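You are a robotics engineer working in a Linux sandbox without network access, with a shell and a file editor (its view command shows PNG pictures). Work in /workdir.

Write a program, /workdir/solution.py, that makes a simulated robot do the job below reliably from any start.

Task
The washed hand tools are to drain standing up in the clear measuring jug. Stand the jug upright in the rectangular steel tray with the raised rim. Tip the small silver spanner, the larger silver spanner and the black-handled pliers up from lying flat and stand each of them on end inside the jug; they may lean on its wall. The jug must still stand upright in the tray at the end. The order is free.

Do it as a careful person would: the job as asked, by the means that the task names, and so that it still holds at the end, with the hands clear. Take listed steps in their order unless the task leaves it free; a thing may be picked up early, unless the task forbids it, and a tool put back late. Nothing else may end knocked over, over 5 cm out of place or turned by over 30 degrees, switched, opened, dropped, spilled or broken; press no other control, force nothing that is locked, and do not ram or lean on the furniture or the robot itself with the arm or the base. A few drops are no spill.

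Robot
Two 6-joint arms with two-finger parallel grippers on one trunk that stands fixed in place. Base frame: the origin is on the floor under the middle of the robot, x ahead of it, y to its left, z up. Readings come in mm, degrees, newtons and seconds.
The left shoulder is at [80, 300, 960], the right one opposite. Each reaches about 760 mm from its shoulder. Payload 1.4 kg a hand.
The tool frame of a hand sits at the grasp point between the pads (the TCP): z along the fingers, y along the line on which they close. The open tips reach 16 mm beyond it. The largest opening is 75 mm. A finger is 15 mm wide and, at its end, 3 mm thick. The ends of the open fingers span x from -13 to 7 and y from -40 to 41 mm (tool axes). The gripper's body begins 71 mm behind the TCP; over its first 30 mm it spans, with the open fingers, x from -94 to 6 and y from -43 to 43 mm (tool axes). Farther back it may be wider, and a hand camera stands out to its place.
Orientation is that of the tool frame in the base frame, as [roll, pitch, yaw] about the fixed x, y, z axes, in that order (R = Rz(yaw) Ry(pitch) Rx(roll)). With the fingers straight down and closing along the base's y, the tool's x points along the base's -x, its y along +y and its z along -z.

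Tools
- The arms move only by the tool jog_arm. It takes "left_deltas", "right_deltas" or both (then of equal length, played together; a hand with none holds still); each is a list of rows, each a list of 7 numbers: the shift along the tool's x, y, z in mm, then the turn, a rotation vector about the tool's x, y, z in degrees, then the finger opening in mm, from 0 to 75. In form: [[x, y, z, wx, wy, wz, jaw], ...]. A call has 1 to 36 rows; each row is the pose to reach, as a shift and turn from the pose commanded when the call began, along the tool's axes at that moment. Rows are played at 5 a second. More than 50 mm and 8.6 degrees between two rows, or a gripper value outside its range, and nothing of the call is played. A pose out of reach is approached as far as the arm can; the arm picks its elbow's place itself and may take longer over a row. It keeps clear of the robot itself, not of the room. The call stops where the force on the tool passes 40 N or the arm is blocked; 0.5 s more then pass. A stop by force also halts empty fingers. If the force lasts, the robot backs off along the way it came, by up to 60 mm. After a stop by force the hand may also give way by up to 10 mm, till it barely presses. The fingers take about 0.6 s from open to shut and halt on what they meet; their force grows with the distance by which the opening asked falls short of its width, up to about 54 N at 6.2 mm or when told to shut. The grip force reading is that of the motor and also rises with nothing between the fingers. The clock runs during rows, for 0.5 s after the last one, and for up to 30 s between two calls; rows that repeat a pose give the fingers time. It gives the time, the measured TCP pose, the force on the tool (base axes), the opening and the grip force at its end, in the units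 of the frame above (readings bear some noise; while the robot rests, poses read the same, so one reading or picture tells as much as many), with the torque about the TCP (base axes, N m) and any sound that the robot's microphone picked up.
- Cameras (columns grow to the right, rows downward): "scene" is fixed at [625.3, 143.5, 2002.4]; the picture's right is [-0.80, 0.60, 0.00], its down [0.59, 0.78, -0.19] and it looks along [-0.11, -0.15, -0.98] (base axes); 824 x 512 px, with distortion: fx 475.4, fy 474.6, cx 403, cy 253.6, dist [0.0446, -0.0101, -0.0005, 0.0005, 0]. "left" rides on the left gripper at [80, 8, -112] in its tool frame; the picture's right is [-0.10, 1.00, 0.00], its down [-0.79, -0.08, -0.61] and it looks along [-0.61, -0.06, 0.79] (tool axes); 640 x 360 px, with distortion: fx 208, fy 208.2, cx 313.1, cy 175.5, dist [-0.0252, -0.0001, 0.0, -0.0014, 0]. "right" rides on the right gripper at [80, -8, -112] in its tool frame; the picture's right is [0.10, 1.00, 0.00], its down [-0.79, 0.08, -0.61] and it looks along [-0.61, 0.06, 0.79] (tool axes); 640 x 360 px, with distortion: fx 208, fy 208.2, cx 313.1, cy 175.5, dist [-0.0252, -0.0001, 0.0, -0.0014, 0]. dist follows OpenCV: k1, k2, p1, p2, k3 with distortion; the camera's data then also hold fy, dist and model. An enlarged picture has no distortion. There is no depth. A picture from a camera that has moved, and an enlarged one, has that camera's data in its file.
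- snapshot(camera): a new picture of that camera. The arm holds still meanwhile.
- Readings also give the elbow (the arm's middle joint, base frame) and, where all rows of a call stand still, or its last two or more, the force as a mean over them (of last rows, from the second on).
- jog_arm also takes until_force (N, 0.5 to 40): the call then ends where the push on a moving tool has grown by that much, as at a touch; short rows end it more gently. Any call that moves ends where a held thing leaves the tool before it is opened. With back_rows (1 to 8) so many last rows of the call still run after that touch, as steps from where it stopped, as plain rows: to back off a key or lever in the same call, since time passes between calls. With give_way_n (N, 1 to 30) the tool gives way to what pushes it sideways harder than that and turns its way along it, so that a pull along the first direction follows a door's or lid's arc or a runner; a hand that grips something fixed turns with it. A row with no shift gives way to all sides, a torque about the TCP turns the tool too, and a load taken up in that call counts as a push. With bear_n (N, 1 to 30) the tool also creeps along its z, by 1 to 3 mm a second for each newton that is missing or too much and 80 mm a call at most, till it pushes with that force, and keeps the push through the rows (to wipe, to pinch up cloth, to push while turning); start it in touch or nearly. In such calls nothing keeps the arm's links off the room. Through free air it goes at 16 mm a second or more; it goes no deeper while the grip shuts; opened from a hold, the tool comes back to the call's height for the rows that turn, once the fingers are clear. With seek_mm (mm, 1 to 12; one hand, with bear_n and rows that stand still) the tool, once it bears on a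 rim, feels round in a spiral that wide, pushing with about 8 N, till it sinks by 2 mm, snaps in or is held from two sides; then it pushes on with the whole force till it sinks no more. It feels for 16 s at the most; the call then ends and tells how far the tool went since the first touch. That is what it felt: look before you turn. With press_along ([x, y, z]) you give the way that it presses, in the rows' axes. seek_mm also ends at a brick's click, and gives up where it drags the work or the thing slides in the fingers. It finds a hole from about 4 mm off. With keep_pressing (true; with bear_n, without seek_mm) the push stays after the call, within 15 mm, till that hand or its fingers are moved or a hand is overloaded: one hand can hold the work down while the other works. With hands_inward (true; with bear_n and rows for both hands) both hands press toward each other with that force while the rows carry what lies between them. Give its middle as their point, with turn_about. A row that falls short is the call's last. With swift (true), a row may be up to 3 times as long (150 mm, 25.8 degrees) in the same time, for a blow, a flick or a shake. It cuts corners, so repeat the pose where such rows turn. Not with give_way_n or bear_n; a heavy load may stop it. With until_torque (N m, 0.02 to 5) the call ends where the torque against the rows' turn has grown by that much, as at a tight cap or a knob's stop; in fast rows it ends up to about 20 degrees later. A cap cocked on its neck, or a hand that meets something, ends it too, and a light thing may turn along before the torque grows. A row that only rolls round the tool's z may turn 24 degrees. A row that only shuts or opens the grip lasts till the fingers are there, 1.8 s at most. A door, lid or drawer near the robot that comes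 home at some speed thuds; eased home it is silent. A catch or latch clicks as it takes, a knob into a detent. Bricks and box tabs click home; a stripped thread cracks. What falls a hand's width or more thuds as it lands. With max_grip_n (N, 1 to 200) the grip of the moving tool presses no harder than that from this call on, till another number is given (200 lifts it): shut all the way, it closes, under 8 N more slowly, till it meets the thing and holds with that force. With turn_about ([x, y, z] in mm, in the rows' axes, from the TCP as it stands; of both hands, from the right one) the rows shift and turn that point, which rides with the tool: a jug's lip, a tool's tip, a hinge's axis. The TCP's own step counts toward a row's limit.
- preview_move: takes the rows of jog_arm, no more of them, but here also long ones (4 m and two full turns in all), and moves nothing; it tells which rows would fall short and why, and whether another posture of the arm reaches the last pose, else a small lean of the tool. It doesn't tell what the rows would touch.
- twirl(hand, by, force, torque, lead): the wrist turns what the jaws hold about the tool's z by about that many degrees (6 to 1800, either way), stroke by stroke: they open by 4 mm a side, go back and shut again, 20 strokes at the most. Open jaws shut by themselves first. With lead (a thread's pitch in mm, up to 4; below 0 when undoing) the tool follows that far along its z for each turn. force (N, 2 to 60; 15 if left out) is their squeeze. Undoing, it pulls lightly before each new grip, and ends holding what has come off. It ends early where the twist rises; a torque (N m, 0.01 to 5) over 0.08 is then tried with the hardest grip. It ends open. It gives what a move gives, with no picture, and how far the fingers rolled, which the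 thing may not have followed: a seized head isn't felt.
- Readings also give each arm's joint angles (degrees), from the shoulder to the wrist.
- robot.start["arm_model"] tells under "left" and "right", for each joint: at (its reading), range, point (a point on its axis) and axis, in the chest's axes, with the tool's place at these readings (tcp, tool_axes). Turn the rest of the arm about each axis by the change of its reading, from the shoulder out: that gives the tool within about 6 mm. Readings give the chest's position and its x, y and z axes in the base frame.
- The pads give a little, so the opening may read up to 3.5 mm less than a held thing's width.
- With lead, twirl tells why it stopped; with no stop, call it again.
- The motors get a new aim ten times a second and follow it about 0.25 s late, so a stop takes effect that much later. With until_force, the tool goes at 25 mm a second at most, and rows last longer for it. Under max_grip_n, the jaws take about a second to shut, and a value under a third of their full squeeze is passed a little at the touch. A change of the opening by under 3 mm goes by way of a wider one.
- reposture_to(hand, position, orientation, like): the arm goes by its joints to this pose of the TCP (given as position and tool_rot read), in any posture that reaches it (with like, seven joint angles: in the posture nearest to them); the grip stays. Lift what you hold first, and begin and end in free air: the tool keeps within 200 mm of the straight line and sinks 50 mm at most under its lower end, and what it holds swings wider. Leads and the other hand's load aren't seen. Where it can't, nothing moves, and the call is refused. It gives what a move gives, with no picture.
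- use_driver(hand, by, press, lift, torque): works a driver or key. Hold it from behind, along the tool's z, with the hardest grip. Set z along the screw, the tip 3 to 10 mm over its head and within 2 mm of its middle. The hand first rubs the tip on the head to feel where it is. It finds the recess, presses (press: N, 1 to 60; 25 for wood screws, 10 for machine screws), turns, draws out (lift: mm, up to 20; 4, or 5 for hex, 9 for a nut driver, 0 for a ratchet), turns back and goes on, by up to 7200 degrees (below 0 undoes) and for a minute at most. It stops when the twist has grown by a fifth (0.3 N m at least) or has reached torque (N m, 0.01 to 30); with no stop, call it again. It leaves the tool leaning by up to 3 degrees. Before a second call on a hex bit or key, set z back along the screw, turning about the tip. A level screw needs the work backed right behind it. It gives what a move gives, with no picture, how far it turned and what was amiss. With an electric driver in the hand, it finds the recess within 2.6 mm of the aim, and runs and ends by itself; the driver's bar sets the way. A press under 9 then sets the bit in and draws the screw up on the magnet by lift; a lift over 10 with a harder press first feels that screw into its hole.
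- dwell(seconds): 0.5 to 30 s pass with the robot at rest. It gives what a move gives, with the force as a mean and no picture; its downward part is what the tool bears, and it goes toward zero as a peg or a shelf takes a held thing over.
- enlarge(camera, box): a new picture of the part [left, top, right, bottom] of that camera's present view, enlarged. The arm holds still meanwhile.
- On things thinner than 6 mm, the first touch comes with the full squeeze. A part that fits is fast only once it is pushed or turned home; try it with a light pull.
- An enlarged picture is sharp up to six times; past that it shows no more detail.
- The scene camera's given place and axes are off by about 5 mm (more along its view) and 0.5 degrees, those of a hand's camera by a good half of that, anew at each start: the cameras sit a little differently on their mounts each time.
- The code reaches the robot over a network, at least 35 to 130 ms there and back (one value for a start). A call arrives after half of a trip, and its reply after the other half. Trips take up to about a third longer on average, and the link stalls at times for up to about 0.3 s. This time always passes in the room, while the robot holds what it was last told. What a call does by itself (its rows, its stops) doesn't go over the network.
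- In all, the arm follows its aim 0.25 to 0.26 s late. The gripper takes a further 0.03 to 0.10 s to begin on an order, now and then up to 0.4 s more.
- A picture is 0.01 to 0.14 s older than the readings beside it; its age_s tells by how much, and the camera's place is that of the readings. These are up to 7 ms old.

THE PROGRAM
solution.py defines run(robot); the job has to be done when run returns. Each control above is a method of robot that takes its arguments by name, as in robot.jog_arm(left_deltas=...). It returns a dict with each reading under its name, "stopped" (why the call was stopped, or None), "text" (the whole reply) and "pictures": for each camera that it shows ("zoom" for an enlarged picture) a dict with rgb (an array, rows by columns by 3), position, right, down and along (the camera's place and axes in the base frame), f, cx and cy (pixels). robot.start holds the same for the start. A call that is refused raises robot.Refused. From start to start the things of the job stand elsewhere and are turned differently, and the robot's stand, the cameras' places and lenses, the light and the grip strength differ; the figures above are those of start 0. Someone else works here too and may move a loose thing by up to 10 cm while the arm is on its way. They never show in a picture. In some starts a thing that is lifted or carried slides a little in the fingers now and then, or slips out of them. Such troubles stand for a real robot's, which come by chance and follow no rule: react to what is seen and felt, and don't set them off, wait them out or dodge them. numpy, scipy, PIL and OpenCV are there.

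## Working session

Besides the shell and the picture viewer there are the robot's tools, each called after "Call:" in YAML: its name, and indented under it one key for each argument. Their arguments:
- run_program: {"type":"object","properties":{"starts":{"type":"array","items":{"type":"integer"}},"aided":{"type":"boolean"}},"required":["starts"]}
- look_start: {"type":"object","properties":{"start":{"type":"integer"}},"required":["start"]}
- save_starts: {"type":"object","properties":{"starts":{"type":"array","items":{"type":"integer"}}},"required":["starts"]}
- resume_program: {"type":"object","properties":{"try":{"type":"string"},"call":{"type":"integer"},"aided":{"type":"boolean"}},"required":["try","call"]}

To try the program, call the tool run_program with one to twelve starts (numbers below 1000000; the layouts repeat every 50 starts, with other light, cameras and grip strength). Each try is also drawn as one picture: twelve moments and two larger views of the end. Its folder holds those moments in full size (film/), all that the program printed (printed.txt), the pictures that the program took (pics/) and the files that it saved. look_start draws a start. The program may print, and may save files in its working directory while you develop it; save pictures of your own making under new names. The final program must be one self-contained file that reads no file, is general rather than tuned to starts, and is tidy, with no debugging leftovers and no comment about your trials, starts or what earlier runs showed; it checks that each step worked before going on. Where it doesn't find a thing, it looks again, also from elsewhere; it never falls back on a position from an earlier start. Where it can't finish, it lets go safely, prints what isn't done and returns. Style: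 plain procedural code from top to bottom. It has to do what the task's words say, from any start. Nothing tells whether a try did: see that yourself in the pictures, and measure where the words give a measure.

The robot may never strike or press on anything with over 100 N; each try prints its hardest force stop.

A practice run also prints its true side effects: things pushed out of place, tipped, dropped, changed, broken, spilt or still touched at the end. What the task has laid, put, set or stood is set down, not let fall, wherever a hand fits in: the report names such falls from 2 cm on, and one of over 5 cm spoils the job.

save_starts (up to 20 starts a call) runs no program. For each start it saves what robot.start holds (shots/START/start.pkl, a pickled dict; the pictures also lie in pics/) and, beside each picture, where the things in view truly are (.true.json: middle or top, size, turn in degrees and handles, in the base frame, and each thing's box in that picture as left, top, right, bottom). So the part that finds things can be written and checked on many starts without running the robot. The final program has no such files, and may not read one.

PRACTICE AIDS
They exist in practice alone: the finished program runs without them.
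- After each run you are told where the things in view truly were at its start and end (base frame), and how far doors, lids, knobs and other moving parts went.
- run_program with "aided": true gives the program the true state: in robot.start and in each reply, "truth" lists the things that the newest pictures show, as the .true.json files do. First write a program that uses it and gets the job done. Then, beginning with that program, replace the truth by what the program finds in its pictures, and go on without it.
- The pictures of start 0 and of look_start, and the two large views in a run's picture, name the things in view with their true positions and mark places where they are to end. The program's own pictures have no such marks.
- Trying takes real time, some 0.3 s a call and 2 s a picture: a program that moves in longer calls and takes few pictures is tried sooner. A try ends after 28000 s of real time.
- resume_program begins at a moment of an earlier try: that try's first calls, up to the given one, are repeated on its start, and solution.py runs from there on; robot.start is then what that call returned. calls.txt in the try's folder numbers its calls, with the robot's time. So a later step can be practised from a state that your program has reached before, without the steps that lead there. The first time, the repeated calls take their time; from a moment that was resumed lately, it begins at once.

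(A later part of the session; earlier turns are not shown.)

```bash
cd /workdir && ls -la . src runs | head -80 && cat build.sh
```

```text
.:
total 93936
drwxr-xr-x  8 agent agent     4096 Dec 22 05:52 .
drwxr-xr-x 22 root  root      4096 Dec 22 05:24 ..
drwxr-xr-x  2 agent agent     4096 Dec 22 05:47 __pycache__
-rw-r--r--  1 agent agent       37 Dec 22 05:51 build.sh
-rw-r--r--  1 agent agent     1643 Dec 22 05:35 dev.py
-rw-r--r--  1 agent agent     2118 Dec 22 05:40 fit1.py
-rw-r--r--  1 agent agent 96068109 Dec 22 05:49 fit2.pkl
-rw-r--r--  1 agent agent     1050 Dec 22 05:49 fit2.py
-rw-r--r--  1 agent agent      930 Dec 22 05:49 fit3.py
-rw-r--r--  1 agent agent     1741 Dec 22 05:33 kin.py
-rw-r--r--  1 agent agent    21999 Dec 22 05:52 main.py
-rw-r--r--  1 agent agent     2194 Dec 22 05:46 manh.py
-rw-r--r--  1 agent agent     1485 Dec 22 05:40 models.py
-rw-r--r--  1 agent agent     4286 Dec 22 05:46 mv.py
drwxr-xr-x  2 agent agent     4096 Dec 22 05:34 pics
drwxr-xr-x 14 agent agent     4096 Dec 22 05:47 runs
drwxr-xr-x 22 agent agent     4096 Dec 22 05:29 shots
-rw-r--r--  1 agent agent     1800 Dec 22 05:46 solution.py
drwxr-xr-x  2 agent agent     4096 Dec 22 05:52 src
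drwxr-xr-x  3 agent agent     4096 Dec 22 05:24 start0
-rw-r--r--  1 agent agent      704 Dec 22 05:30 summ.py
-rw-r--r--  1 agent agent     1439 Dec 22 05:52 t_cal.py
-rw-r--r--  1 agent agent     1248 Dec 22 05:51 t_find.py

runs:
total 56
drwxr-xr-x 14 agent agent 4096 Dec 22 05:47 .
drwxr-xr-x  8 agent agent 4096 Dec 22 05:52 ..
drwxr-xr-x  3 agent agent 4096 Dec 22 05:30 002_start1
drwxr-xr-x  4 agent agent 4096 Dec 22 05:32 003_start7
drwxr-xr-x  4 agent agent 4096 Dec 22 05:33 004_start7
drwxr-xr-x  4 agent agent 4096 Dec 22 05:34 005_start7
drwxr-xr-x  4 agent agent 4096 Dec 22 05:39 006_start0
drwxr-xr-x  4 agent agent 4096 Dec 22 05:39 006_start2
drwxr-xr-x  4 agent agent 4096 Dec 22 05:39 006_start9
drwxr-xr-x  4 agent agent 4096 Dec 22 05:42 007_start4
drwxr-xr-x  4 agent agent 4096 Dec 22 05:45 008_start16
drwxr-xr-x  4 agent agent 4096 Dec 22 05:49 009_start11
drwxr-xr-x  4 agent agent 4096 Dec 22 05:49 009_start54
drwxr-xr-x  4 agent agent 4096 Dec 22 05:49 009_start66

src:
total 32
drwxr-xr-x 2 agent agent 4096 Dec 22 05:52 .
drwxr-xr-x 8 agent agent 4096 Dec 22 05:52 ..
-rw-r--r-- 1 agent agent 6884 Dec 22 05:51 p1.py
-rw-r--r-- 1 agent agent 6930 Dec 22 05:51 p2.py
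-rw-r--r-- 1 agent agent 8185 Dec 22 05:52 p3.py
cd /workdir; cat src/p*.py > main.py
```

```bash
cd /workdir && cat src/p1.py src/p2.py
```

```text
"""Stand the measuring jug in the tray, then stand two spanners and the pliers in the jug.

Lengths are in mm and angles in degrees. A pose is a pair (position, rotation matrix) in the
base frame; the place of a thing on the bench is (x, y, yaw).
"""
import cv2
import numpy as np
from scipy.fft import fft2, ifft2, next_fast_len
from scipy.ndimage import map_coordinates
from scipy.optimize import least_squares, minimize
from scipy.spatial import cKDTree
from scipy.spatial.transform import Rotation

BENCH = 900.0
UP = np.array([0.0, 0.0, 1.0])
SIDE = {"left": 1.0, "right": -1.0}


# ---------------------------------------------------------------- geometry

def unit(v):
    v = np.asarray(v, float)
    return v / (np.linalg.norm(v, axis=-1, keepdims=True) + 1e-12)


def wrap(angle):
    return (angle + 180) % 360 - 180


def azimuth(v):
    return np.degrees(np.arctan2(v[1], v[0]))


def turn(vector):
    return Rotation.from_rotvec(vector, degrees=True).as_matrix()


def turn_vector(R):
    return Rotation.from_matrix(R).as_rotvec(degrees=True)


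def rot_x(angle):
    c, s = np.cos(np.radians(angle)), np.sin(np.radians(angle))
    return np.array([[1, 0, 0], [0, c, -s], [0, s, c]])


def rot_y(angle):
    c, s = np.cos(np.radians(angle)), np.sin(np.radians(angle))
    return np.array([[c, 0, s], [0, 1, 0], [-s, 0, c]])


def rot_z(angle):
    c, s = np.cos(np.radians(angle)), np.sin(np.radians(angle))
    return np.array([[c, -s, 0], [s, c, 0], [0, 0, 1]])


def on_bench(place):
    return np.array([place[0], place[1], BENCH]), rot_z(place[2])


def apply(pose, points):
    return np.asarray(points, float) @ pose[1].T + pose[0]


def chain(a, b):
    return a[0] + a[1] @ b[0], a[1] @ b[1]


def inverse(pose):
    return -pose[1].T @ pose[0], pose[1].T


def shifted(pose, shift):
    return pose[0] + shift, pose[1]


# ---------------------------------------------------------------- shapes of the things

JUG_HEIGHT, JUG_RIM, JUG_BASE = 145.0, 59.0, 49.7
TRAY_HALF, TRAY_HEIGHT = np.array([119.0, 89.0]), 18.0


def arc(x, y, radius, z, start=0, end=360):
    a = np.radians(np.linspace(start, end, max(6, int(abs(end - start) / 6))))
    return np.c_[x + radius * np.cos(a), y + radius * np.sin(a), np.full(len(a), z)]


def polyline(points, z):
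    return np.c_[np.array(points, float), np.full(len(points), z)]


def outline(curves, step=2.0):
    """Evenly spaced points, their tangents and their weights along (curve, weight) pairs."""
    points, tangents, weights = [], [], []
    for curve, weight in curves:
        run = np.r_[0, np.cumsum(np.linalg.norm(np.diff(curve, axis=0), axis=1))]
        count = max(1, round(run[-1] / step))
        at = (np.arange(count) + 0.5) * run[-1] / count
        behind, ahead = (np.stack([np.interp(at + d, run, c) for c in curve.T], 1) for d in (-0.3, 0.3))
        points.append((behind + ahead) / 2)
        tangents.append(unit(ahead - behind))
        weights.append(np.full(count, float(weight)))
    return np.vstack(points), np.vstack(tangents), np.concatenate(weights)


def spanner_outline(ring, ring_out, ring_in, head, head_out, gap, half_widths, z):
    xs = [ring + 0.85 * ring_out, ring + ring_out + 8, head - head_out - 20, head - head_out - 8,
          head - 0.78 * head_out]
    mouth = np.degrees(np.arcsin(gap / head_out))
    curves = [(arc(ring, 0, ring_out, z + 1, 38, 322), 1), (arc(ring, 0, ring_in, z + 3), 1),
              (arc(head, 0, head_out, z, 15 + mouth, 140), 1), (arc(head, 0, head_out, z, 15 - mouth, -140), 1)]
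    for s in (1, -1):
        jaw = polyline([[-1, s * gap], [0.85 * head_out, s * gap]], z + 1) @ rot_z(15).T + [head, 0, 0]
        curves += [(polyline(np.c_[xs, s * np.array(half_widths)], z), 0.5), (jaw, 1)]
    return outline(curves)


HANDLE_A = np.array([[-88, 38.7], [-70, 38.7], [-60, 38.1], [-50, 36.1], [-40, 32.8], [-20, 24.3],
                     [0, 15.2], [13.5, 8.9]])
HANDLE_B = np.array([[-92.5, -12.3], [-80, -15.1], [-70, -17.1], [-60, -18.1], [-50, -18.2], [-40, -17.7],
                     [-20, -15.2], [0, -11.6], [13, -9.2]])


def pliers_outline():
    curves = [(arc(38.2, 0, 8.4, 9), 1)]
    for middle in (HANDLE_A, HANDLE_B):
        across = 5 * unit(np.gradient(middle, axis=0)) @ [[0, 1], [-1, 0]]
        one, other = middle + across, middle - across
        curves += [(polyline(one, 6), 0.7), (polyline(other, 6), 0.7),
                   (polyline([one[0], other[0]], 6), 2), (polyline([one[-1], other[-1]], 7), 1)]
    for edge in ([[14.4, 10.4], [30, 5]], [[12, 4.7], [22, 0.5]], [[12, -5.2], [30, 3.5]],
                 [[15, -10.9], [31, -5]], [[44, 7], [49.5, 8.4], [80, 4.7]], [[44, -7.4], [49.5, -7.9], [78, -4.5]],
                 [[80, 3.1], [87, 3.2]], [[78.5, -3], [86, -3.2]], [[55, 0], [78, 0]]):
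        curves.append((polyline(edge, 7), 1))
    return outline(curves)


def tray_outline():
    corners = [arc(*(signs * (TRAY_HALF - 12)), 12, TRAY_HEIGHT - 1, 90 * i, 90 * i + 90)
               for i, signs in enumerate(np.array([[1, 1], [-1, 1], [-1, -1], [1, -1]]))]
    return outline([(np.vstack(corners + [corners[0][:1]]), 1)], 5)


def jug_outline(eye=None):
    """The jug's edges, its handle toward +x; with the eye's place in its frame, also its flanks."""
    spout = [[-41.7, 41.7], [-56, 23.5], [-67, 9.5], [-71, 3], [-71, -3], [-67, -9.5], [-56, -23.5], [-41.7, -41.7]]
    curves = [(arc(0, 0, JUG_RIM, JUG_HEIGHT - 1, -135, 135), 1), (polyline(spout, JUG_HEIGHT - 1), 1.5),
              (arc(0, 0, JUG_BASE, 3), 0.7), (arc(0, 0, 41.5, 2), 0.3)]
    curves += [(polyline([[62, y], [88, y]], 133), 2) for y in (11, -11)]
    if eye is not None:
        bar = np.array([94.0, 0, 0])
        across = unit(np.cross(UP, eye - bar)) * [6.5, 11, 0]
        across = unit(across) * [6.5, 11, 0]
        curves += [(bar + s * across + np.outer([35, 120], UP), 0.5) for s in (1, -1)]
        reach = JUG_BASE + (JUG_RIM - JUG_BASE) * eye[2] / JUG_HEIGHT
        if np.hypot(eye[0], eye[1]) > 1.1 * reach:
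            spread = np.degrees(np.arccos(reach / np.hypot(eye[0], eye[1])))
            flank = np.array([[JUG_BASE, 0, 5], [JUG_RIM - 2, 0, 120]])
            curves += [(flank @ rot_z(azimuth(eye) + s * spread).T, 0.5) for s in (1, -1)]
    return outline(curves, 4)


OUTLINES = {
    "small spanner": spanner_outline(-62.3, 8.2, 5.7, 61, 11.5, 5.1, [5.2, 4.5, 5.4, 6.3, 7.4], 3.5),
    "large spanner": spanner_outline(-76.2, 10.8, 7.3, 75, 15, 6.6, [6.9, 6.1, 7.2, 8.3, 9.7], 4.5),
    "pliers": pliers_outline(),
    "tray": tray_outline(),
    "jug": jug_outline(),
}
TOOLS = ("small spanner", "large spanner", "pliers")


def shape_of(name, flipped=False):
    """The outline of a thing; a flipped tool lies on its other face."""
    points, tangents, weights = OUTLINES[name]
    mirror = [1, -1 if flipped else 1, 1]
    return points * mirror, tangents * mirror, weights


# ---------------------------------------------------------------- pictures

def project(picture, points):
    """Pixel places of points; those behind the camera or far to its side land outside the picture."""
    d = np.asarray(points, float) - picture["position"]
    depth = np.maximum(d @ picture["along"], 1e-3)
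    x, y = np.clip(d @ picture["right"] / depth, -2.4, 2.4), np.clip(d @ picture["down"] / depth, -2, 2)
    if "dist" in picture:
        k1, k2, p1, p2, k3 = picture["dist"]
        r = np.minimum(x * x + y * y, 4)
        gain = 1 + r * (k1 + r * (k2 + r * k3))
        x, y = x * gain + 2 * p1 * x * y + p2 * (r + 2 * x * x), y * gain + p1 * (r + 2 * y * y) + 2 * p2 * x * y
    return np.stack([picture["cx"] + picture["f"] * x, picture["cy"] + picture.get("fy", picture["f"]) * y], -1)


def in_picture(picture, pixels, border=3):
    rows, columns = picture["rgb"].shape[:2]
    return ((pixels >= border) & (pixels < [columns - border, rows - border])).all(-1)


def log_grey(picture):
    return np.log(picture["rgb"].astype(np.float32).mean(2) + 12)


def edge_field(grey, valid=None, blur=1.0):
    """Edge directions as complex numbers of doubled angle, of length 1 at clear edges."""
    grey = cv2.GaussianBlur(grey, (0, 0), blur)
    slope = cv2.Sobel(grey, cv2.CV_32F, 1, 0) + 1j * cv2.Sobel(grey, cv2.CV_32F, 0, 1)
    valid = np.ones(grey.shape, bool) if valid is None else valid
    noise = 2.5 * np.median(np.abs(slope[valid])) + 0.01
    return (-slope ** 2 / (np.abs(slope) ** 2 + noise ** 2) * valid).astype(np.complex64)


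def smooth(field, sigma):
    return cv2.GaussianBlur(field.real.copy(), (0, 0), sigma) + 1j * cv2.GaussianBlur(field.imag.copy(), (0, 0), sigma)


def edges(picture, spread):
    """The picture's edge field, spread over so many pixels."""
    cache = picture.setdefault("edges", {})
    if 0 not in cache:
        cache[0] = edge_field(log_grey(picture))
    if spread not in cache:
        cache[spread] = smooth(cache[0], spread)
    return cache[spread]


def match(picture, shape, pose, spread, least_seen=0.6):
    """How well the picture's edges follow the shape at this pose: about 0 by chance, 1 at best."""
    points, tangents, weights = shape
    pixels = project(picture, apply(pose, points))
    step = project(picture, apply(pose, points + 0.3 * tangents)) - pixels
    seen = in_picture(picture, pixels)
    if "hidden" in picture:
        seen[seen] = ~picture["hidden"][tuple(pixels[seen, ::-1].astype(int).T)]
    direction = np.exp(-2j * np.arctan2(step[seen, 1], step[seen, 0]))
    found = map_coordinates(edges(picture, spread), pixels[seen, ::-1].T, order=1)
    return float((found * direction).real @ weights[seen] / max(weights[seen].sum(), least_seen * weights.sum()))


def best_fit(score, scales, spreads, draws=0, pull=0.002):
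    """The parameters near zero, of about these sizes, that give the best score(parameters, spread)."""
    scales = np.array(scales, float)
    starts = np.vstack([np.zeros(len(scales)), np.random.default_rng(0).normal(size=(draws, len(scales)))])
    ranked = sorted(starts, key=lambda s: pull * s @ s - score(s * scales, spreads[0]))
    results = []
    for x in ranked[:3]:
        for spread in spreads:
            simplex = x + np.vstack([np.zeros(len(x)), np.eye(len(x))]) * 0.4 * (spread + 0.5) / (spreads[0] + 0.5)
            result = minimize(lambda s: pull * s @ s - score(s * scales, spread), x, method="Nelder-Mead",
                              options={"initial_simplex": simplex, "xatol": 0.02, "fatol": 1e-3})
            x = result.x
        results.append((result.fun, x * scales))
    x = min(results, key=lambda r: r[0])[1]
    return x, score(x, spreads[-1])


# ---------------------------------------------------------------- finding things

AREA = np.array([[270.0, -680.0], [830.0, 680.0]])
CELL = 2


def plan_field(pictures, height):
    """The edge field of a level plane over the work area, rows along y and columns along x."""
    xs, ys = (np.arange(low, high) for low, high in AREA.T)
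    grid = np.stack([*np.meshgrid(xs, ys), np.full((len(ys), len(xs)), height)], -1)
    total, cover = 0, 1e-6
    for picture in pictures:
        pixels = project(picture, grid).astype(np.float32)
        valid = in_picture(picture, pixels, 5)
        if "hidden" in picture:
            valid &= cv2.remap(picture["hidden"].astype(np.uint8), pixels, None, cv2.INTER_NEAREST) == 0
        if valid.any():
            grey = cv2.remap(log_grey(picture), pixels, None, cv2.INTER_LINEAR, borderMode=cv2.BORDER_REPLICATE)
            total, cover = total + edge_field(grey, valid), cover + valid
    field = smooth(total / cover + np.zeros(grid.shape[:2], np.complex64), 1.2)
    return field[::CELL, ::CELL]


def search(pictures, name, flipped=False, count=5, fields=None):
    """The places in the work area where the pictures look most like the thing, best first."""
    points, tangents, weights = shape_of(name, flipped)
    fields = {} if fields is None else fields
    layers = np.where(points[:, 2] > 100, JUG_HEIGHT - 3, np.where(points[:, 2] > 15, TRAY_HEIGHT, 4))
    columns, rows = ((AREA[1] - AREA[0]) / CELL).astype(int)
    size = next_fast_len(rows + 40), next_fast_len(columns + 40)
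    for layer in set(layers) - set(fields):
        fields[layer] = fft2(plan_field(pictures, BENCH + layer).astype(np.complex64), size)
    best, best_yaw = np.full((rows, columns), -1.0), np.zeros((rows, columns))
    for yaw in np.arange(0, 180 if name == "tray" else 360, 6 if name == "jug" else 3):
        cells = np.round(points @ rot_z(yaw).T / CELL).astype(int)
        directions = np.exp(2j * np.radians(azimuth(tangents.T) + yaw)) * weights / weights.sum()
        spectrum = 0
        for layer in set(layers):
            stamp, part = np.zeros(size, np.complex64), layers == layer
            np.add.at(stamp, (cells[part, 1], cells[part, 0]), directions[part])
            spectrum = spectrum + fields[layer] * fft2(stamp).conj()
        score = ifft2(spectrum).real[:rows, :columns]
        best_yaw[score > best] = yaw
        best = np.maximum(best, score)
    found = []
    for _ in range(count):
        row, column = np.unravel_index(best.argmax(), best.shape)
        found.append((best[row, column], np.r_[AREA[0] + CELL * np.array([column, row]), best_yaw[row, column]]))
        best[max(row - 5, 0):row + 6, max(column - 5, 0):column + 6] = -1
    return found


def refine(picture, name, place, flipped=False, reach=(2.5, 2.5, 2.0), draws=0):
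    """The place near the given one at which the thing fits the picture best, and how well it fits."""
    shape = shape_of(name, flipped)
    if name == "jug":
        shape = jug_outline(apply(inverse(on_bench(place)), picture["position"]))
    x, score = best_fit(lambda x, spread: match(picture, shape, on_bench(place + x), spread),
                        reach, (3, 1), draws)
    return score, place + x
```

```bash
cd /workdir && cat src/p3.py mv.py
```

```text
# ---------------------------------------------------------------- the arms

JOINT_LOW = np.array([-148.0, -88.0, 20.0, -88.0, 2.0, -118.0])
JOINT_HIGH = np.array([173.0, 118.0, 175.0, 88.0, 178.0, 118.0])
UPPER_ARM, FOREARM, WRIST, TCP = 264.0, np.array([-60.0, 0, 245.0]), 73.8, np.array([44.0, 0, 166.6])
PARKED = np.array([-70.0, -15.0, 95.0, 70.0, 90.0, 0.0])


def arm_base(hand):
    return np.array([60.0, 300.0 * SIDE[hand], 960.0])


def forward(hand, q):
    """The pose of the hand at these six joint angles."""
    s = SIDE[hand]
    heading = rot_z(-s * q[0])
    R = rot_y(q[1] + q[2] + q[3])
    wrist = [20, 0, 0] + UPPER_ARM * rot_y(q[1])[:, 2] + rot_y(q[1] + q[2]) @ FOREARM + WRIST * R[:, 2]
    R = heading @ R @ rot_x(-s * (q[4] - 90)) @ rot_z(-s * q[5])
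    return arm_base(hand) + heading @ wrist + R @ TCP, R


def backward(hand, pose):
    """The joint angles for a pose of the hand, or None where the arm is too short."""
    s = SIDE[hand]
    wrist = pose[0] - pose[1] @ TCP - arm_base(hand)
    heading = azimuth(wrist)
    M = rot_z(-heading) @ pose[1]
    pitch = np.arctan2(M[0, 2], M[2, 2]) % (2 * np.pi)
    out, up = np.hypot(wrist[0], wrist[1]) - 20 - WRIST * np.sin(pitch), wrist[2] - WRIST * np.cos(pitch)
    span, forearm = np.hypot(out, up), np.hypot(FOREARM[0], FOREARM[2])
    if not 100 < span < UPPER_ARM + forearm:
        return None
    shoulder = np.arctan2(out, up) - np.arccos((span ** 2 + UPPER_ARM ** 2 - forearm ** 2) / (2 * UPPER_ARM * span))
    elbow = (np.arccos((span ** 2 - UPPER_ARM ** 2 - forearm ** 2) / (2 * UPPER_ARM * forearm))
             + np.arctan2(-FOREARM[0], FOREARM[2]))
    rest = np.degrees([shoulder, elbow, pitch - shoulder - elbow, s * np.arcsin(M[1, 2]), -s * np.arctan2(M[1, 0], M[1, 1])])
    return np.r_[-s * heading, rest] + [0, 0, 0, 0, 90, 0]


def new_arm(hand):
    """An arm's state: its calibration, the pose last commanded, the opening and the last reply."""
    return {"hand": hand, "offsets": np.zeros(6), "shift": np.zeros(3), "aim": None, "jaw": 75.0, "reply": None}


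def true_pose(arm, q):
    return shifted(forward(arm["hand"], q + arm["offsets"]), arm["shift"])


def joints_for(arm, pose):
    q = backward(arm["hand"], shifted(pose, -arm["shift"]))
    return None if q is None else q - arm["offsets"]


def slack(arm, pose):
    """By how many degrees the tightest joint is short of its end at this pose."""
    q = joints_for(arm, pose)
    return -99.0 if q is None else float(np.minimum(q - JOINT_LOW, JOINT_HIGH - q).min())


def read_pose(arm):
    hand, reply = arm["hand"], arm["reply"]
    return np.array(reply[hand + "_position"]), Rotation.from_euler("xyz", reply[hand + "_tool_rot"], degrees=True).as_matrix()


def read_joints(arm):
    return np.delete(np.array(arm["reply"][arm["hand"] + "_joint angles"]), 2)


def hand_pose(arm):
    return true_pose(arm, read_joints(arm))


def finger_points(opening, side):
    sections = [(16, -5, 3), (4, -16, 5), (-8, -27, 8), (-20, -38, 11), (-32, -50, 15), (-48, -70, 20),
                (-60, -100, 25), (-70, -100, 25)]
    return np.array([[x, side * (opening / 2 + d), z] for z, back, thickness in sections
                     for x in np.linspace(6.5, back, int((6.5 - back) / 25) + 2) for d in (0, thickness)])


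PALM = np.array([[x, y, z] for x in (8, -25, -60, -96) for y in (-43, -20, 0, 20, 43) for z in (-62, -85)], float)
MOTORS = np.vstack([arc(-44, 0, 31, z)[:-1:7] for z in (-115, -150, -195)])
CAMERA = np.array([[x, y, z] for x, z in ((107, -124), (88, -139), (93, -104), (74, -119), (45, -112), (15, -112))
                   for y in (-20, 0, 20)], float)


def hand_points(opening):
    return np.vstack([finger_points(opening, 1), finger_points(opening, -1), PALM, MOTORS, CAMERA])


def hidden_by_hand(picture, pose, opening):
    """The mask of the pixels that the hand itself covers in a picture."""
    mask = np.zeros(picture["rgb"].shape[:2], np.uint8)
    for part in (finger_points(opening, 1), finger_points(opening, -1), np.vstack([PALM, MOTORS[:9]])):
        cv2.fillConvexPoly(mask, cv2.convexHull(project(picture, apply(pose, part)).astype(np.int32)), 1)
    return cv2.dilate(mask, np.ones((11, 11), np.uint8)) > 0


def moved_picture(picture, motion):
    """The same picture, its camera's pose changed by a rigid motion."""
    axes = {axis: motion[1] @ picture[axis] for axis in ("right", "down", "along")}
    return {**picture, **axes, "position": apply(motion, picture["position"])}


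def hand_view(picture, hand, q, opening):
    """A hand camera's picture with the camera given in the tool frame and the hand masked out."""
    view = moved_picture(picture, inverse(forward(hand, q)))
    return {**view, "q": q, "edges": {}, "hidden": hidden_by_hand(view, (np.zeros(3), np.eye(3)), opening)}


# ---------------------------------------------------------------- calibration of a hand

def straight_lines(view):
    """The picture's straight edges, as normals of their planes of sight (tool axes) and lengths."""
    grey = (255 * (view["rgb"].mean(2) / 255) ** 0.55).astype(np.uint8)
    ends = cv2.createLineSegmentDetector(cv2.LSD_REFINE_STD, 0.8, 0.6, 1.2).detect(grey)[0].reshape(-1, 2, 2)
    lengths = np.linalg.norm(ends[:, 0] - ends[:, 1], axis=1)
    middles = np.clip(ends.mean(1), 0, np.array(grey.shape[::-1]) - 1).astype(int)
    keep = (lengths > 16) & ~view["hidden"][middles[:, 1], middles[:, 0]]
    lens = np.array([[view["f"], 0, view["cx"]], [0, view["fy"], view["cy"]], [0, 0, 1]])
    flat = cv2.undistortPoints(ends[keep].reshape(-1, 1, 2).astype(float), lens, np.array(view["dist"], float))
    rays = flat.reshape(-1, 2, 2) @ np.array([view["right"], view["down"]]) + view["along"]
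    return unit(np.cross(rays[:, 0], rays[:, 1])), lengths[keep]


def calibrate_turn(arm, views, tray_yaw):
    """Joint offsets with which the straight edges run along the room's and the tray's axes."""
    directions = np.hstack([np.eye(3), rot_z(tray_yaw)[:, :2]])
    lines = [straight_lines(view) for view in views]
    lengths = np.concatenate([line[1] for line in lines])
    spread = np.array([[0.8, 0, 0, 0], [0, 0.3, 0, 0], [0, 0.3, 0, 0], [0, 2.4, 0, 0], [0, 0, 2.5, 0], [0, 0, 0, 4.0]])

    def score(x, tolerance):
        normals = np.vstack([line[0] @ forward(arm["hand"], view["q"] + spread @ x)[1].T
                             for view, line in zip(views, lines)])
        miss = np.abs(normals @ directions).min(1) / (0.004 * tolerance + 0.25 / lengths)
        return np.average(np.exp(-0.5 * miss ** 2), weights=np.minimum(lengths, 100))

    x, fit = best_fit(score, np.ones(4), (5, 2.5, 1), draws=600)
    return spread @ x, fit


def calibrate(arm, views, things):
    """Sets the arm's joint offsets and shift so that its views agree with the scene; gives the fit."""
    offsets, turn_fit = calibrate_turn(arm, views, things["tray"]["place"][2])
    parts = [(shape_of(name, thing["flipped"]), on_bench(thing["place"])) for name, thing in things.items()]
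    points = np.vstack([apply(pose, shape[0]) for shape, pose in parts])
    tangents = np.vstack([shape[1] @ pose[1].T for shape, pose in parts])
    weights = np.concatenate([shape[2] / shape[2].sum() * (3 if name == "tray" else 1)
                              for name, (shape, _) in zip(things, parts)])
    shapes = []
    for view in views:
        near = np.linalg.norm(points - forward(arm["hand"], view["q"])[0], axis=1) < 350
        shapes.append((points[near], tangents[near], weights[near]))

    def varied(x):
        return {**arm, "shift": x[:3], "offsets": offsets + [x[3], x[4], x[5], x[6] - x[4] - x[5], x[7], x[8]]}

    def score(x, spread):
        trial = varied(np.r_[x, np.zeros(9 - len(x))])
        return np.mean([match(view, shape, inverse(true_pose(trial, view["q"])), spread)
                        for view, shape in zip(views, shapes)])

    shift, _ = best_fit(score, (10, 10, 5), (5, 2.5), draws=250)
    x, fit = best_fit(lambda x, spread: score(x + np.r_[shift, np.zeros(6)], spread),
                      (5, 5, 3, 0.25, 0.6, 0.6, 0.25, 0.25, 0.25), (2.5, 1))
    arm.update(varied(x + np.r_[shift, np.zeros(6)]))
    return turn_fit, fit


import numpy as np
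from kin import *
np.set_printoptions(precision=1,suppress=True,linewidth=200)
LO=np.array([-148,-88,0,2,-88,2,-118.]); HI=np.array([173,118,0,175,88,178,118.])
cmd={}; jaw={'left':75,'right':75}; last={}
def meas(r,h): return np.array(r[h+'_position']),rpy_to_R(r[h+'_tool_rot'])
def ok(h,p,R,m=3):
    q=ik(h,p,R)
    if q is None: return False
    i=[0,1,3,4,5,6]
    return bool(np.all(q[i]>LO[i]+m) and np.all(q[i]<HI[i]-m) and q[3]>25)
def show(r,h,tag=''):
    p,R=cmd[h]; pm,Rm=meas(r,h)
    print(tag,h[0],'t',r['clock'],r['stopped'] or '','pos',pm,'err',pm-p,Rot.from_matrix(Rm@R.T).as_rotvec(degrees=True),'F',r[h+'_force'],'w',r[h+'_grip_width'],r[h+'_gripper_force'],[v for k,v in r.items() if 'reach' in k or 'sound' in k or 'hear' in k] or '')
def play(robot,h,poses,j=None,**k):
    if j is not None: jaw[h]=j
    for i in range(0,len(poses),36):
        p0,R0=cmd[h]
        rows=[[*(R0.T@(p-p0)),*Rot.from_matrix(R0.T@R).as_rotvec(degrees=True),jaw[h]] for p,R in poses[i:i+36]]
        r=robot.jog_arm(**{h+'_deltas':[[float(v) for v in w] for w in rows]},**k)
        cmd[h]=poses[i:i+36][-1]
        if r['stopped']: cmd[h]=meas(r,h); break
    return r
def line(robot,h,p,R=None,step=30,turn=7,j=None,hold=0,**k):
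    p0,R0=cmd[h]; p=np.array(p,float); R=R0 if R is None else R
    w=Rot.from_matrix(R0.T@R).as_rotvec(degrees=True)
    n=int(max(np.linalg.norm(p-p0)/step,np.linalg.norm(w)/turn))+1
    return play(robot,h,[(p0+(p-p0)*t,R0@rv(w*t)) for t in list(np.arange(1,n+1)/n)+[1]*hold],j,**k)
def swing(robot,h,p,R,step=35,turn=7,j=None):
    q0=ik(h,*cmd[h]); q1=ik(h,np.array(p,float),R)
    for n in range(2,200):
        P=[fk(h,q0+(q1-q0)*t)[:2] for t in np.arange(n+1)/n]
        if all(np.linalg.norm(a[0]-b[0])<step and Rot.from_matrix(a[1].T@b[1]).magnitude()<np.radians(turn) for a,b in zip(P,P[1:])): break
    return play(robot,h,P[1:],j)
PARK=[-70,-15,0,95,70,90,0]
def start(robot):
    up=[[10*i,0,-30*i,0,0,0,75] for i in range(1,5)]
    if robot.start['left_position'][2]<1000: robot.jog_arm(left_deltas=up,right_deltas=up)
    for h in SIDE:
        p,R,_,_=fk(h,PARK)
        r=robot.reposture_to(hand=h,position=p.tolist(),orientation=R_to_rpy(R).tolist()); cmd[h]=(p,R)
    return r
def zoom(robot,sc,P,mm):
    c=project(sc,P); w=mm/2*sc['f']/((np.array(P)-sc['position'])@sc['along']); h=w*512/824
    c=np.clip(c,[w,h],[824-w,512-h]) if w<412 else np.array([412,256])
    w=min(w,412);h=min(h,256)
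    return robot.enlarge(camera='scene',box=[int(c[0]-w),int(c[1]-h),int(c[0]+w),int(c[1]+h)])['pictures']['zoom']
def things(r):
    o={}
    for x in r['truth']:
        n={'measuring jug':'jug','circlip pliers':'pliers','drying tray':'tray','oil jug':'foot'}.get(x['name'])
        if x['name']=='spanner': n='small' if x['size'][0]<160 else 'large'
        if n=='tray' and 'centre' not in x: continue
        if n: o[n]=x
    return o
def grasp_R(head,a,b):
    """head: azimuth toward the foot end; a: tilt of the fingers toward it; b: tilt about it."""
    return Rz(head)@Rx(b)@Ry(-a)@Rx(180)
def log(*a):
    with open('log.txt','a') as f: builtins.print(*a,file=f)
import builtins
def quiet():
    global print
    print=log
def tip_low(R,w):
    C=np.array([[x,s*(w/2+t),16] for x in(-5,6.5) for s in(1,-1) for t in(0,3)])
    return (C@R.T)[:,2].min()
def grasp_pose(g,hc,R,w):
    """TCP such that the lowest tip corner is on the bench and the thing's centre line is midway between the fingers."""
    z=900-tip_low(R,w); f=np.cross([0,0,1],R[:,1]); f/=np.linalg.norm(f)
    c=np.array([g[0],g[1],900+hc]); 
    up=np.cross(R[:,1],f); up*=np.sign(up[2])
    tip=R@[0.5,0,14]
    p=c-tip; return p+up*(z-p[2])/up[2]
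def hand_points(w):
    F=[]
    for z,x0,t in[(16,-5,3),(4,-16,5),(-8,-27,8),(-20,-38,11),(-32,-50,15),(-48,-70,20),(-60,-100,25),(-70,-100,25)]:
        for x in np.linspace(6.5,x0,int((6.5-x0)/25)+2):
            F+=[[x,s*(w/2+d),z] for s in(1,-1) for d in(0,t)]
    B=[[x,y,z] for x in(8,-25,-60,-96) for y in(-43,-20,0,20,43) for z in(-62,-85)]
    M=[[-44+31*np.cos(a),31*np.sin(a),z] for a in np.arange(8)*np.pi/4 for z in(-115,-150,-195)]
    C=[[x,y,z] for x,z in[(107,-124),(88,-139),(93,-104),(74,-119),(45,-112),(15,-112)] for y in(-20,20)]
    return np.array(F+B+M+C,float)
```

```bash
cd /workdir && cat solution.py t_find.py t_cal.py dev.py summ.py; python3 summ.py | head -60; cat shots/0/pics/*scene*.true.json 2>/dev/null | head -c 3000; ls shots/0 shots/0/*
```

```text
import pickle, sys
sys.path.insert(0,'/workdir')
import mv
from mv import *
mv.quiet(); print=log
HP=hand_points(75)
def run(robot):
    start(robot)
    r=robot.snapshot(camera='scene'); sc=r['pictures']['scene']; T=things(r); T={**things(robot.start),**T}
    out={'scene':sc,'truth':T,'views':[]}
    out['tiles']=[zoom(robot,sc,[560,y,900],820) for y in (-400,-130,130,400)]
    for k in T:
        if k!='foot': out[k]=zoom(robot,sc,T[k]['centre'],330 if k!='tray' else 480)
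    tray=np.array(T['tray']['centre']); jug=np.array(T['jug']['centre']); rng=np.random.default_rng(1)
    def clear(p,R):
        P=HP@R.T+p
        return P[:,2].min()>945 and P[:,0].max()<740 and np.all((np.hypot(*(P-jug).T[:2])>130)|(P[:,2]>1085))
    for h in SIDE:
        s=SIDE[h]; n=0
        for it in range(40000):
            if n==(18 if h=='left' else 10): break
            q=np.array([rng.uniform(-20,45),rng.uniform(-10,70),0,rng.uniform(30,120),rng.uniform(-20,84),rng.uniform(45,135),rng.uniform(-110,110)])
            p,R,_,_=fk(h,q)
            if not clear(p,R) or p[2]>1180 or R[2,2]>0: continue
            c=p+R@[80,0,-112]; d=R.T@((tray if (n<10) else np.array(T['large']['centre']))-c); al=d@[-.61,0,.79]
            if al<80 or al>(330 if n<10 else 200) or abs(d[1]/al)>.8 or not -.7<d@[-.79,0,-.61]/al<-.15: continue
            q0=ik(h,*cmd[h])
            if not all(clear(*fk(h,q0+(q-q0)*t)[:2]) for t in np.linspace(0,1,15)): continue
            r=swing(robot,h,p,R); show(r,h); n+=1
            pic=robot.snapshot(camera=h)['pictures'][h]
            out['views'].append(dict(hand=h,pic=pic,cmd=(p,R),meas=meas(r,h),q=r[h+'_joint angles']))
        p,R,_,_=fk(h,[0,0,0,80,50,90,0]); swing(robot,h,p,R)
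        swing(robot,h,*fk(h,PARK)[:2])
    pickle.dump(out,open('data.pkl','wb'))
import sys,glob,pickle,time,numpy as np
from main import *
np.set_printoptions(precision=1,suppress=True,linewidth=200)
N={'small':'small spanner','large':'large spanner','pliers':'pliers','tray':'tray','jug':'jug'}
def true_place(T,k):
    if k=='jug': return np.r_[np.array(T['jug']['centre'][:2])-14.6*rot_z(T['jug']['yaw'])[:2,0],T['jug']['yaw']]
    p=np.r_[T[k]['centre'][:2],T[k]['yaw']]
    if k=='pliers': p[:2]+=(rot_z(p[2])@[1.5,-19.4,0])[:2]
    return p
if __name__=='__main__':
  for f in sorted(sum([glob.glob(a) for a in sys.argv[1:]],[])):
    d=pickle.load(open(f,'rb')); fields={}; t=time.time(); o=[]
    for k,n in N.items():
        if k not in d['truth']: continue
        c=search(d['tiles'],n,fields=fields); tp=true_place(d['truth'],k)
        good=[i for i,(s,p) in enumerate(c) if np.hypot(*(p-tp)[:2])<28 and (abs(wrap(p[2]-tp[2]))<12 or k=='tray')]
        bad=max([s for s,p in c if np.hypot(*(p-tp)[:2])>28]+[0])
        if not good: o.append(f'{k} MISS {c[0]} {tp}'); continue
        s,p=refine(d[k],n,c[good[0]][1]); e=p-tp; e[2]=wrap(2*e[2])/2
        o.append(f'{k[:2]} #{good[0]} {c[good[0]][0]:.2f}/{bad:.2f} {s:.2f} {e}'.replace('  ',' '))
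    print(f.split('/')[1][4:],' | '.join(o),round(time.time()-t,1))
from t_find import *
for f in sorted(glob.glob('runs/009_*/data.pkl')):
    d=pickle.load(open(f,'rb')); th={}
    for k,n in N.items():
        tp=true_place(d['truth'],k); s,p=refine(d[k],n,tp,reach=(8,8,1),draws=400); th[n]={'place':p,'flipped':False}
    for h in SIDE:
        V=[hand_view(v['pic'],h,np.delete(v['q'],2),75) for v in d['views'] if v['hand']==h]
        arms=[]
        for sub in ([range(len(V)),[0,1,2,10,11],[3,4,5,12,13],[6,7,8,14,15]] if h=='left' else [range(len(V)),[0,1,2],[3,4,5],[6,7,8]]):
            a=new_arm(h); t=time.time(); fit=calibrate(a,[V[i] for i in sub],th); arms.append(a)
            e=np.array([np.r_[true_pose(a,v['q'])[0]-true_pose(arms[0],v['q'])[0],turn_vector(true_pose(a,v['q'])[1]@true_pose(arms[0],v['q'])[1].T)] for v in V])
            print(f[9:16],h,a['offsets'],a['shift'],np.round(fit,2).tolist(),'vs all',abs(e).max(0),round(time.time()-t))
        a=arms[0]; E=[]
        P=[(shape_of(n),on_bench(t['place'])) for n,t in th.items() if n not in('jug','pliers')]
        sh=(np.vstack([apply(p,s[0]) for s,p in P]),np.vstack([s[1]@p[1].T for s,p in P]),np.concatenate([s[2] for s,p in P]))
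        for v in V:
            p,R=true_pose(a,v['q'])
            x,s=best_fit(lambda x,sp:match(v,sh,inverse((p+x[:3],turn(x[3:])@R)),sp),(2,2,2,.4,.4,.4),(2.5,1),pull=.003); E.append(x)
        print('   per-view residual rms',np.sqrt(np.mean(np.square(E),0)),'max',np.abs(E).max(0))
import pickle,cv2,numpy as np,sys
sys.path.insert(0,'/workdir')
from kin import *
np.set_printoptions(precision=1,suppress=True,linewidth=200)
def plane_view(pic,o,ex,ey,xr,yr,s,grid=10,gain=1.0):
    xs=np.arange(xr[0],xr[1],1/s); ys=np.arange(yr[1],yr[0],-1/s)
    P=np.asarray(o,float)+xs[None,:,None]*np.asarray(ex)+ys[:,None,None]*np.asarray(ey)
    uv=project(pic,P).astype(np.float32)
    im=cv2.remap(pic['rgb'],uv[...,0],uv[...,1],cv2.INTER_CUBIC)
    im=np.clip(im*float(gain),0,255).astype(np.uint8)[...,::-1].copy()
    if grid:
        ov=im.copy()
        for x in range(int(np.ceil(xr[0]/grid))*grid,int(xr[1]),grid):
            u=int((x-xr[0])*s); cv2.line(ov,(u,0),(u,im.shape[0]),(0,255,255) if x==0 else (255,128,0),1)
        for y in range(int(np.ceil(yr[0]/grid))*grid,int(yr[1]),grid):
            v=int((yr[1]-y)*s); cv2.line(ov,(0,v),(im.shape[1],v),(0,255,255) if y==0 else (255,128,0),1)
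        im=cv2.addWeighted(im,.65,ov,.35,0)
        for x in range(int(np.ceil(xr[0]/grid/2))*grid*2,int(xr[1]),grid*2): cv2.putText(im,str(x),(int((x-xr[0])*s)+2,12),0,.4,(0,255,0),1)
        for y in range(int(np.ceil(yr[0]/grid/2))*grid*2,int(yr[1]),grid*2): cv2.putText(im,str(y),(2,int((yr[1]-y)*s)-2),0,.4,(0,255,0),1)
    return im
def top(pic,c,yaw,xr,yr,s,**k):
    R=Rz(yaw); return plane_view(pic,c,R[:,0],R[:,1],xr,yr,s,**k)
def tile(ims,n):
    h=max(i.shape[0] for i in ims); w=max(i.shape[1] for i in ims)
    ims=[np.pad(i,((0,h-i.shape[0]),(0,w-i.shape[1]),(0,0))) for i in ims]
    while len(ims)%n: ims.append(np.zeros_like(ims[0]))
    return np.vstack([np.hstack(ims[i:i+n]) for i in range(0,len(ims),n)])
import json,pickle,sys,numpy as np
for s in map(int,sys.argv[1:]):
    t=json.load(open(f'shots/{s}/pics/000_scene.true.json'))['things']
    d=pickle.load(open(f'shots/{s}/start.pkl','rb'))
    p=d['pictures']['scene']
    o=[]
    for x in t:
        if x['name'] in('measuring jug','spanner','circlip pliers','drying tray') and 'centre' in x:
            o.append(f"{x['name'][:3]}{[int(v) for v in x['centre']]}{[int(v) for v in x['size']]}{int(x['yaw'])}".replace(' ',''))
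    print(s,' '.join(sorted(o)),'| cam',p['position'].round().astype(int).tolist(),int(p['f']),p['rgb'].shape[:2],'L',[int(v) for v in d['left_position']],'R',[int(v) for v in d['right_position']],int(d['chest position'][2]))
{"time_s": 0.0, "things": [{"name": "measuring jug", "centre": [609.0, -238.0, 972.0], "size": [173.0, 120.0, 145.0], "yaw": 36.0, "tilt": 0, "foot_top_z": [900.0, 1045.0], "handles": [[674.0, -191.0, 980.0]], "box": [270, 151, 333, 237]}, {"name": "drying tray", "top": [538.0, 25.0, 901.0], "size": [220.0, 160.0], "yaw": -180.0}, {"name": "spanner", "centre": [431.0, 343.0, 903.0], "size": [141.0, 23.0, 7.0], "yaw": -52.0, "tilt": 1, "foot_top_z": [899.0, 908.0], "handles": [[431.0, 342.0, 903.0]], "box": [495, 348, 557, 372]}, {"name": "oil jug", "top": [597.0, -247.0, 904.0], "size": [72.0, 72.0], "yaw": 36.0}, {"name": "spanner", "centre": [514.0, 446.0, 904.0], "size": [174.0, 30.0, 9.0], "yaw": -92.0, "tilt": 1, "foot_top_z": [898.0, 909.0], "handles": [[513.0, 445.0, 904.0]], "box": [499, 387, 554, 460]}, {"name": "circlip pliers", "centre": [604.0, 220.0, 905.0], "size": [180.0, 54.0, 14.0], "yaw": -144.0, "tilt": 0, "foot_top_z": [898.0, 912.0], "box": [408, 328, 451, 400]}, {"name": "spanners drawer", "centre": [560.0, -300.0, 740.0], "handles": [[358.0, -300.0, 765.0]], "moves": "slides", "axis": [-1.0, 0.0, 0.0], "now": 0.0, "shut_open": [0.0, 400.0]}, {"name": "pliers handle", "centre": [602.0, 255.0, 906.0], "moves": "turns", "axis": [0.0, 0.0, -1.0], "pivot": [560.0, 212.0, 905.0], "now": -0.0, "shut_open": [0.0, 14.0], "box": [430, 327, 448, 409]}, {"name": "drying tray", "centre": [538.0, 25.0, 909.0], "size": [240.0, 180.0, 18.0], "yaw": -180.0, "tilt": 0, "foot_top_z": [900.0, 918.0], "box": [337, 217, 465, 339]}, {"name": "bearings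 drawer", "centre": [560.0, -300.0, 624.0], "handles": [[358.0, -300.0, 649.0]], "moves": "slides", "axis": [-1.0, 0.0, 0.0], "now": 0.0, "shut_open": [0.0, 400.0]}, {"name": "steel tongs", "centre": [516.0, -636.0, 908.0], "size": [274.0, 44.0, 16.0], "yaw": -90.0, "tilt": 0, "foot_top_z": [900.0, 916.0], "handles": [[500.0, -602.0, 908.0]], "box": [206, 22, 285, 101]}]}shots/0/start.pkl

shots/0:
pics
start.pkl

shots/0/pics:
000_left.json
000_left.png
000_left.true.json
000_right.json
000_right.png
000_right.true.json
000_scene.json
000_scene.png
000_scene.true.json
```

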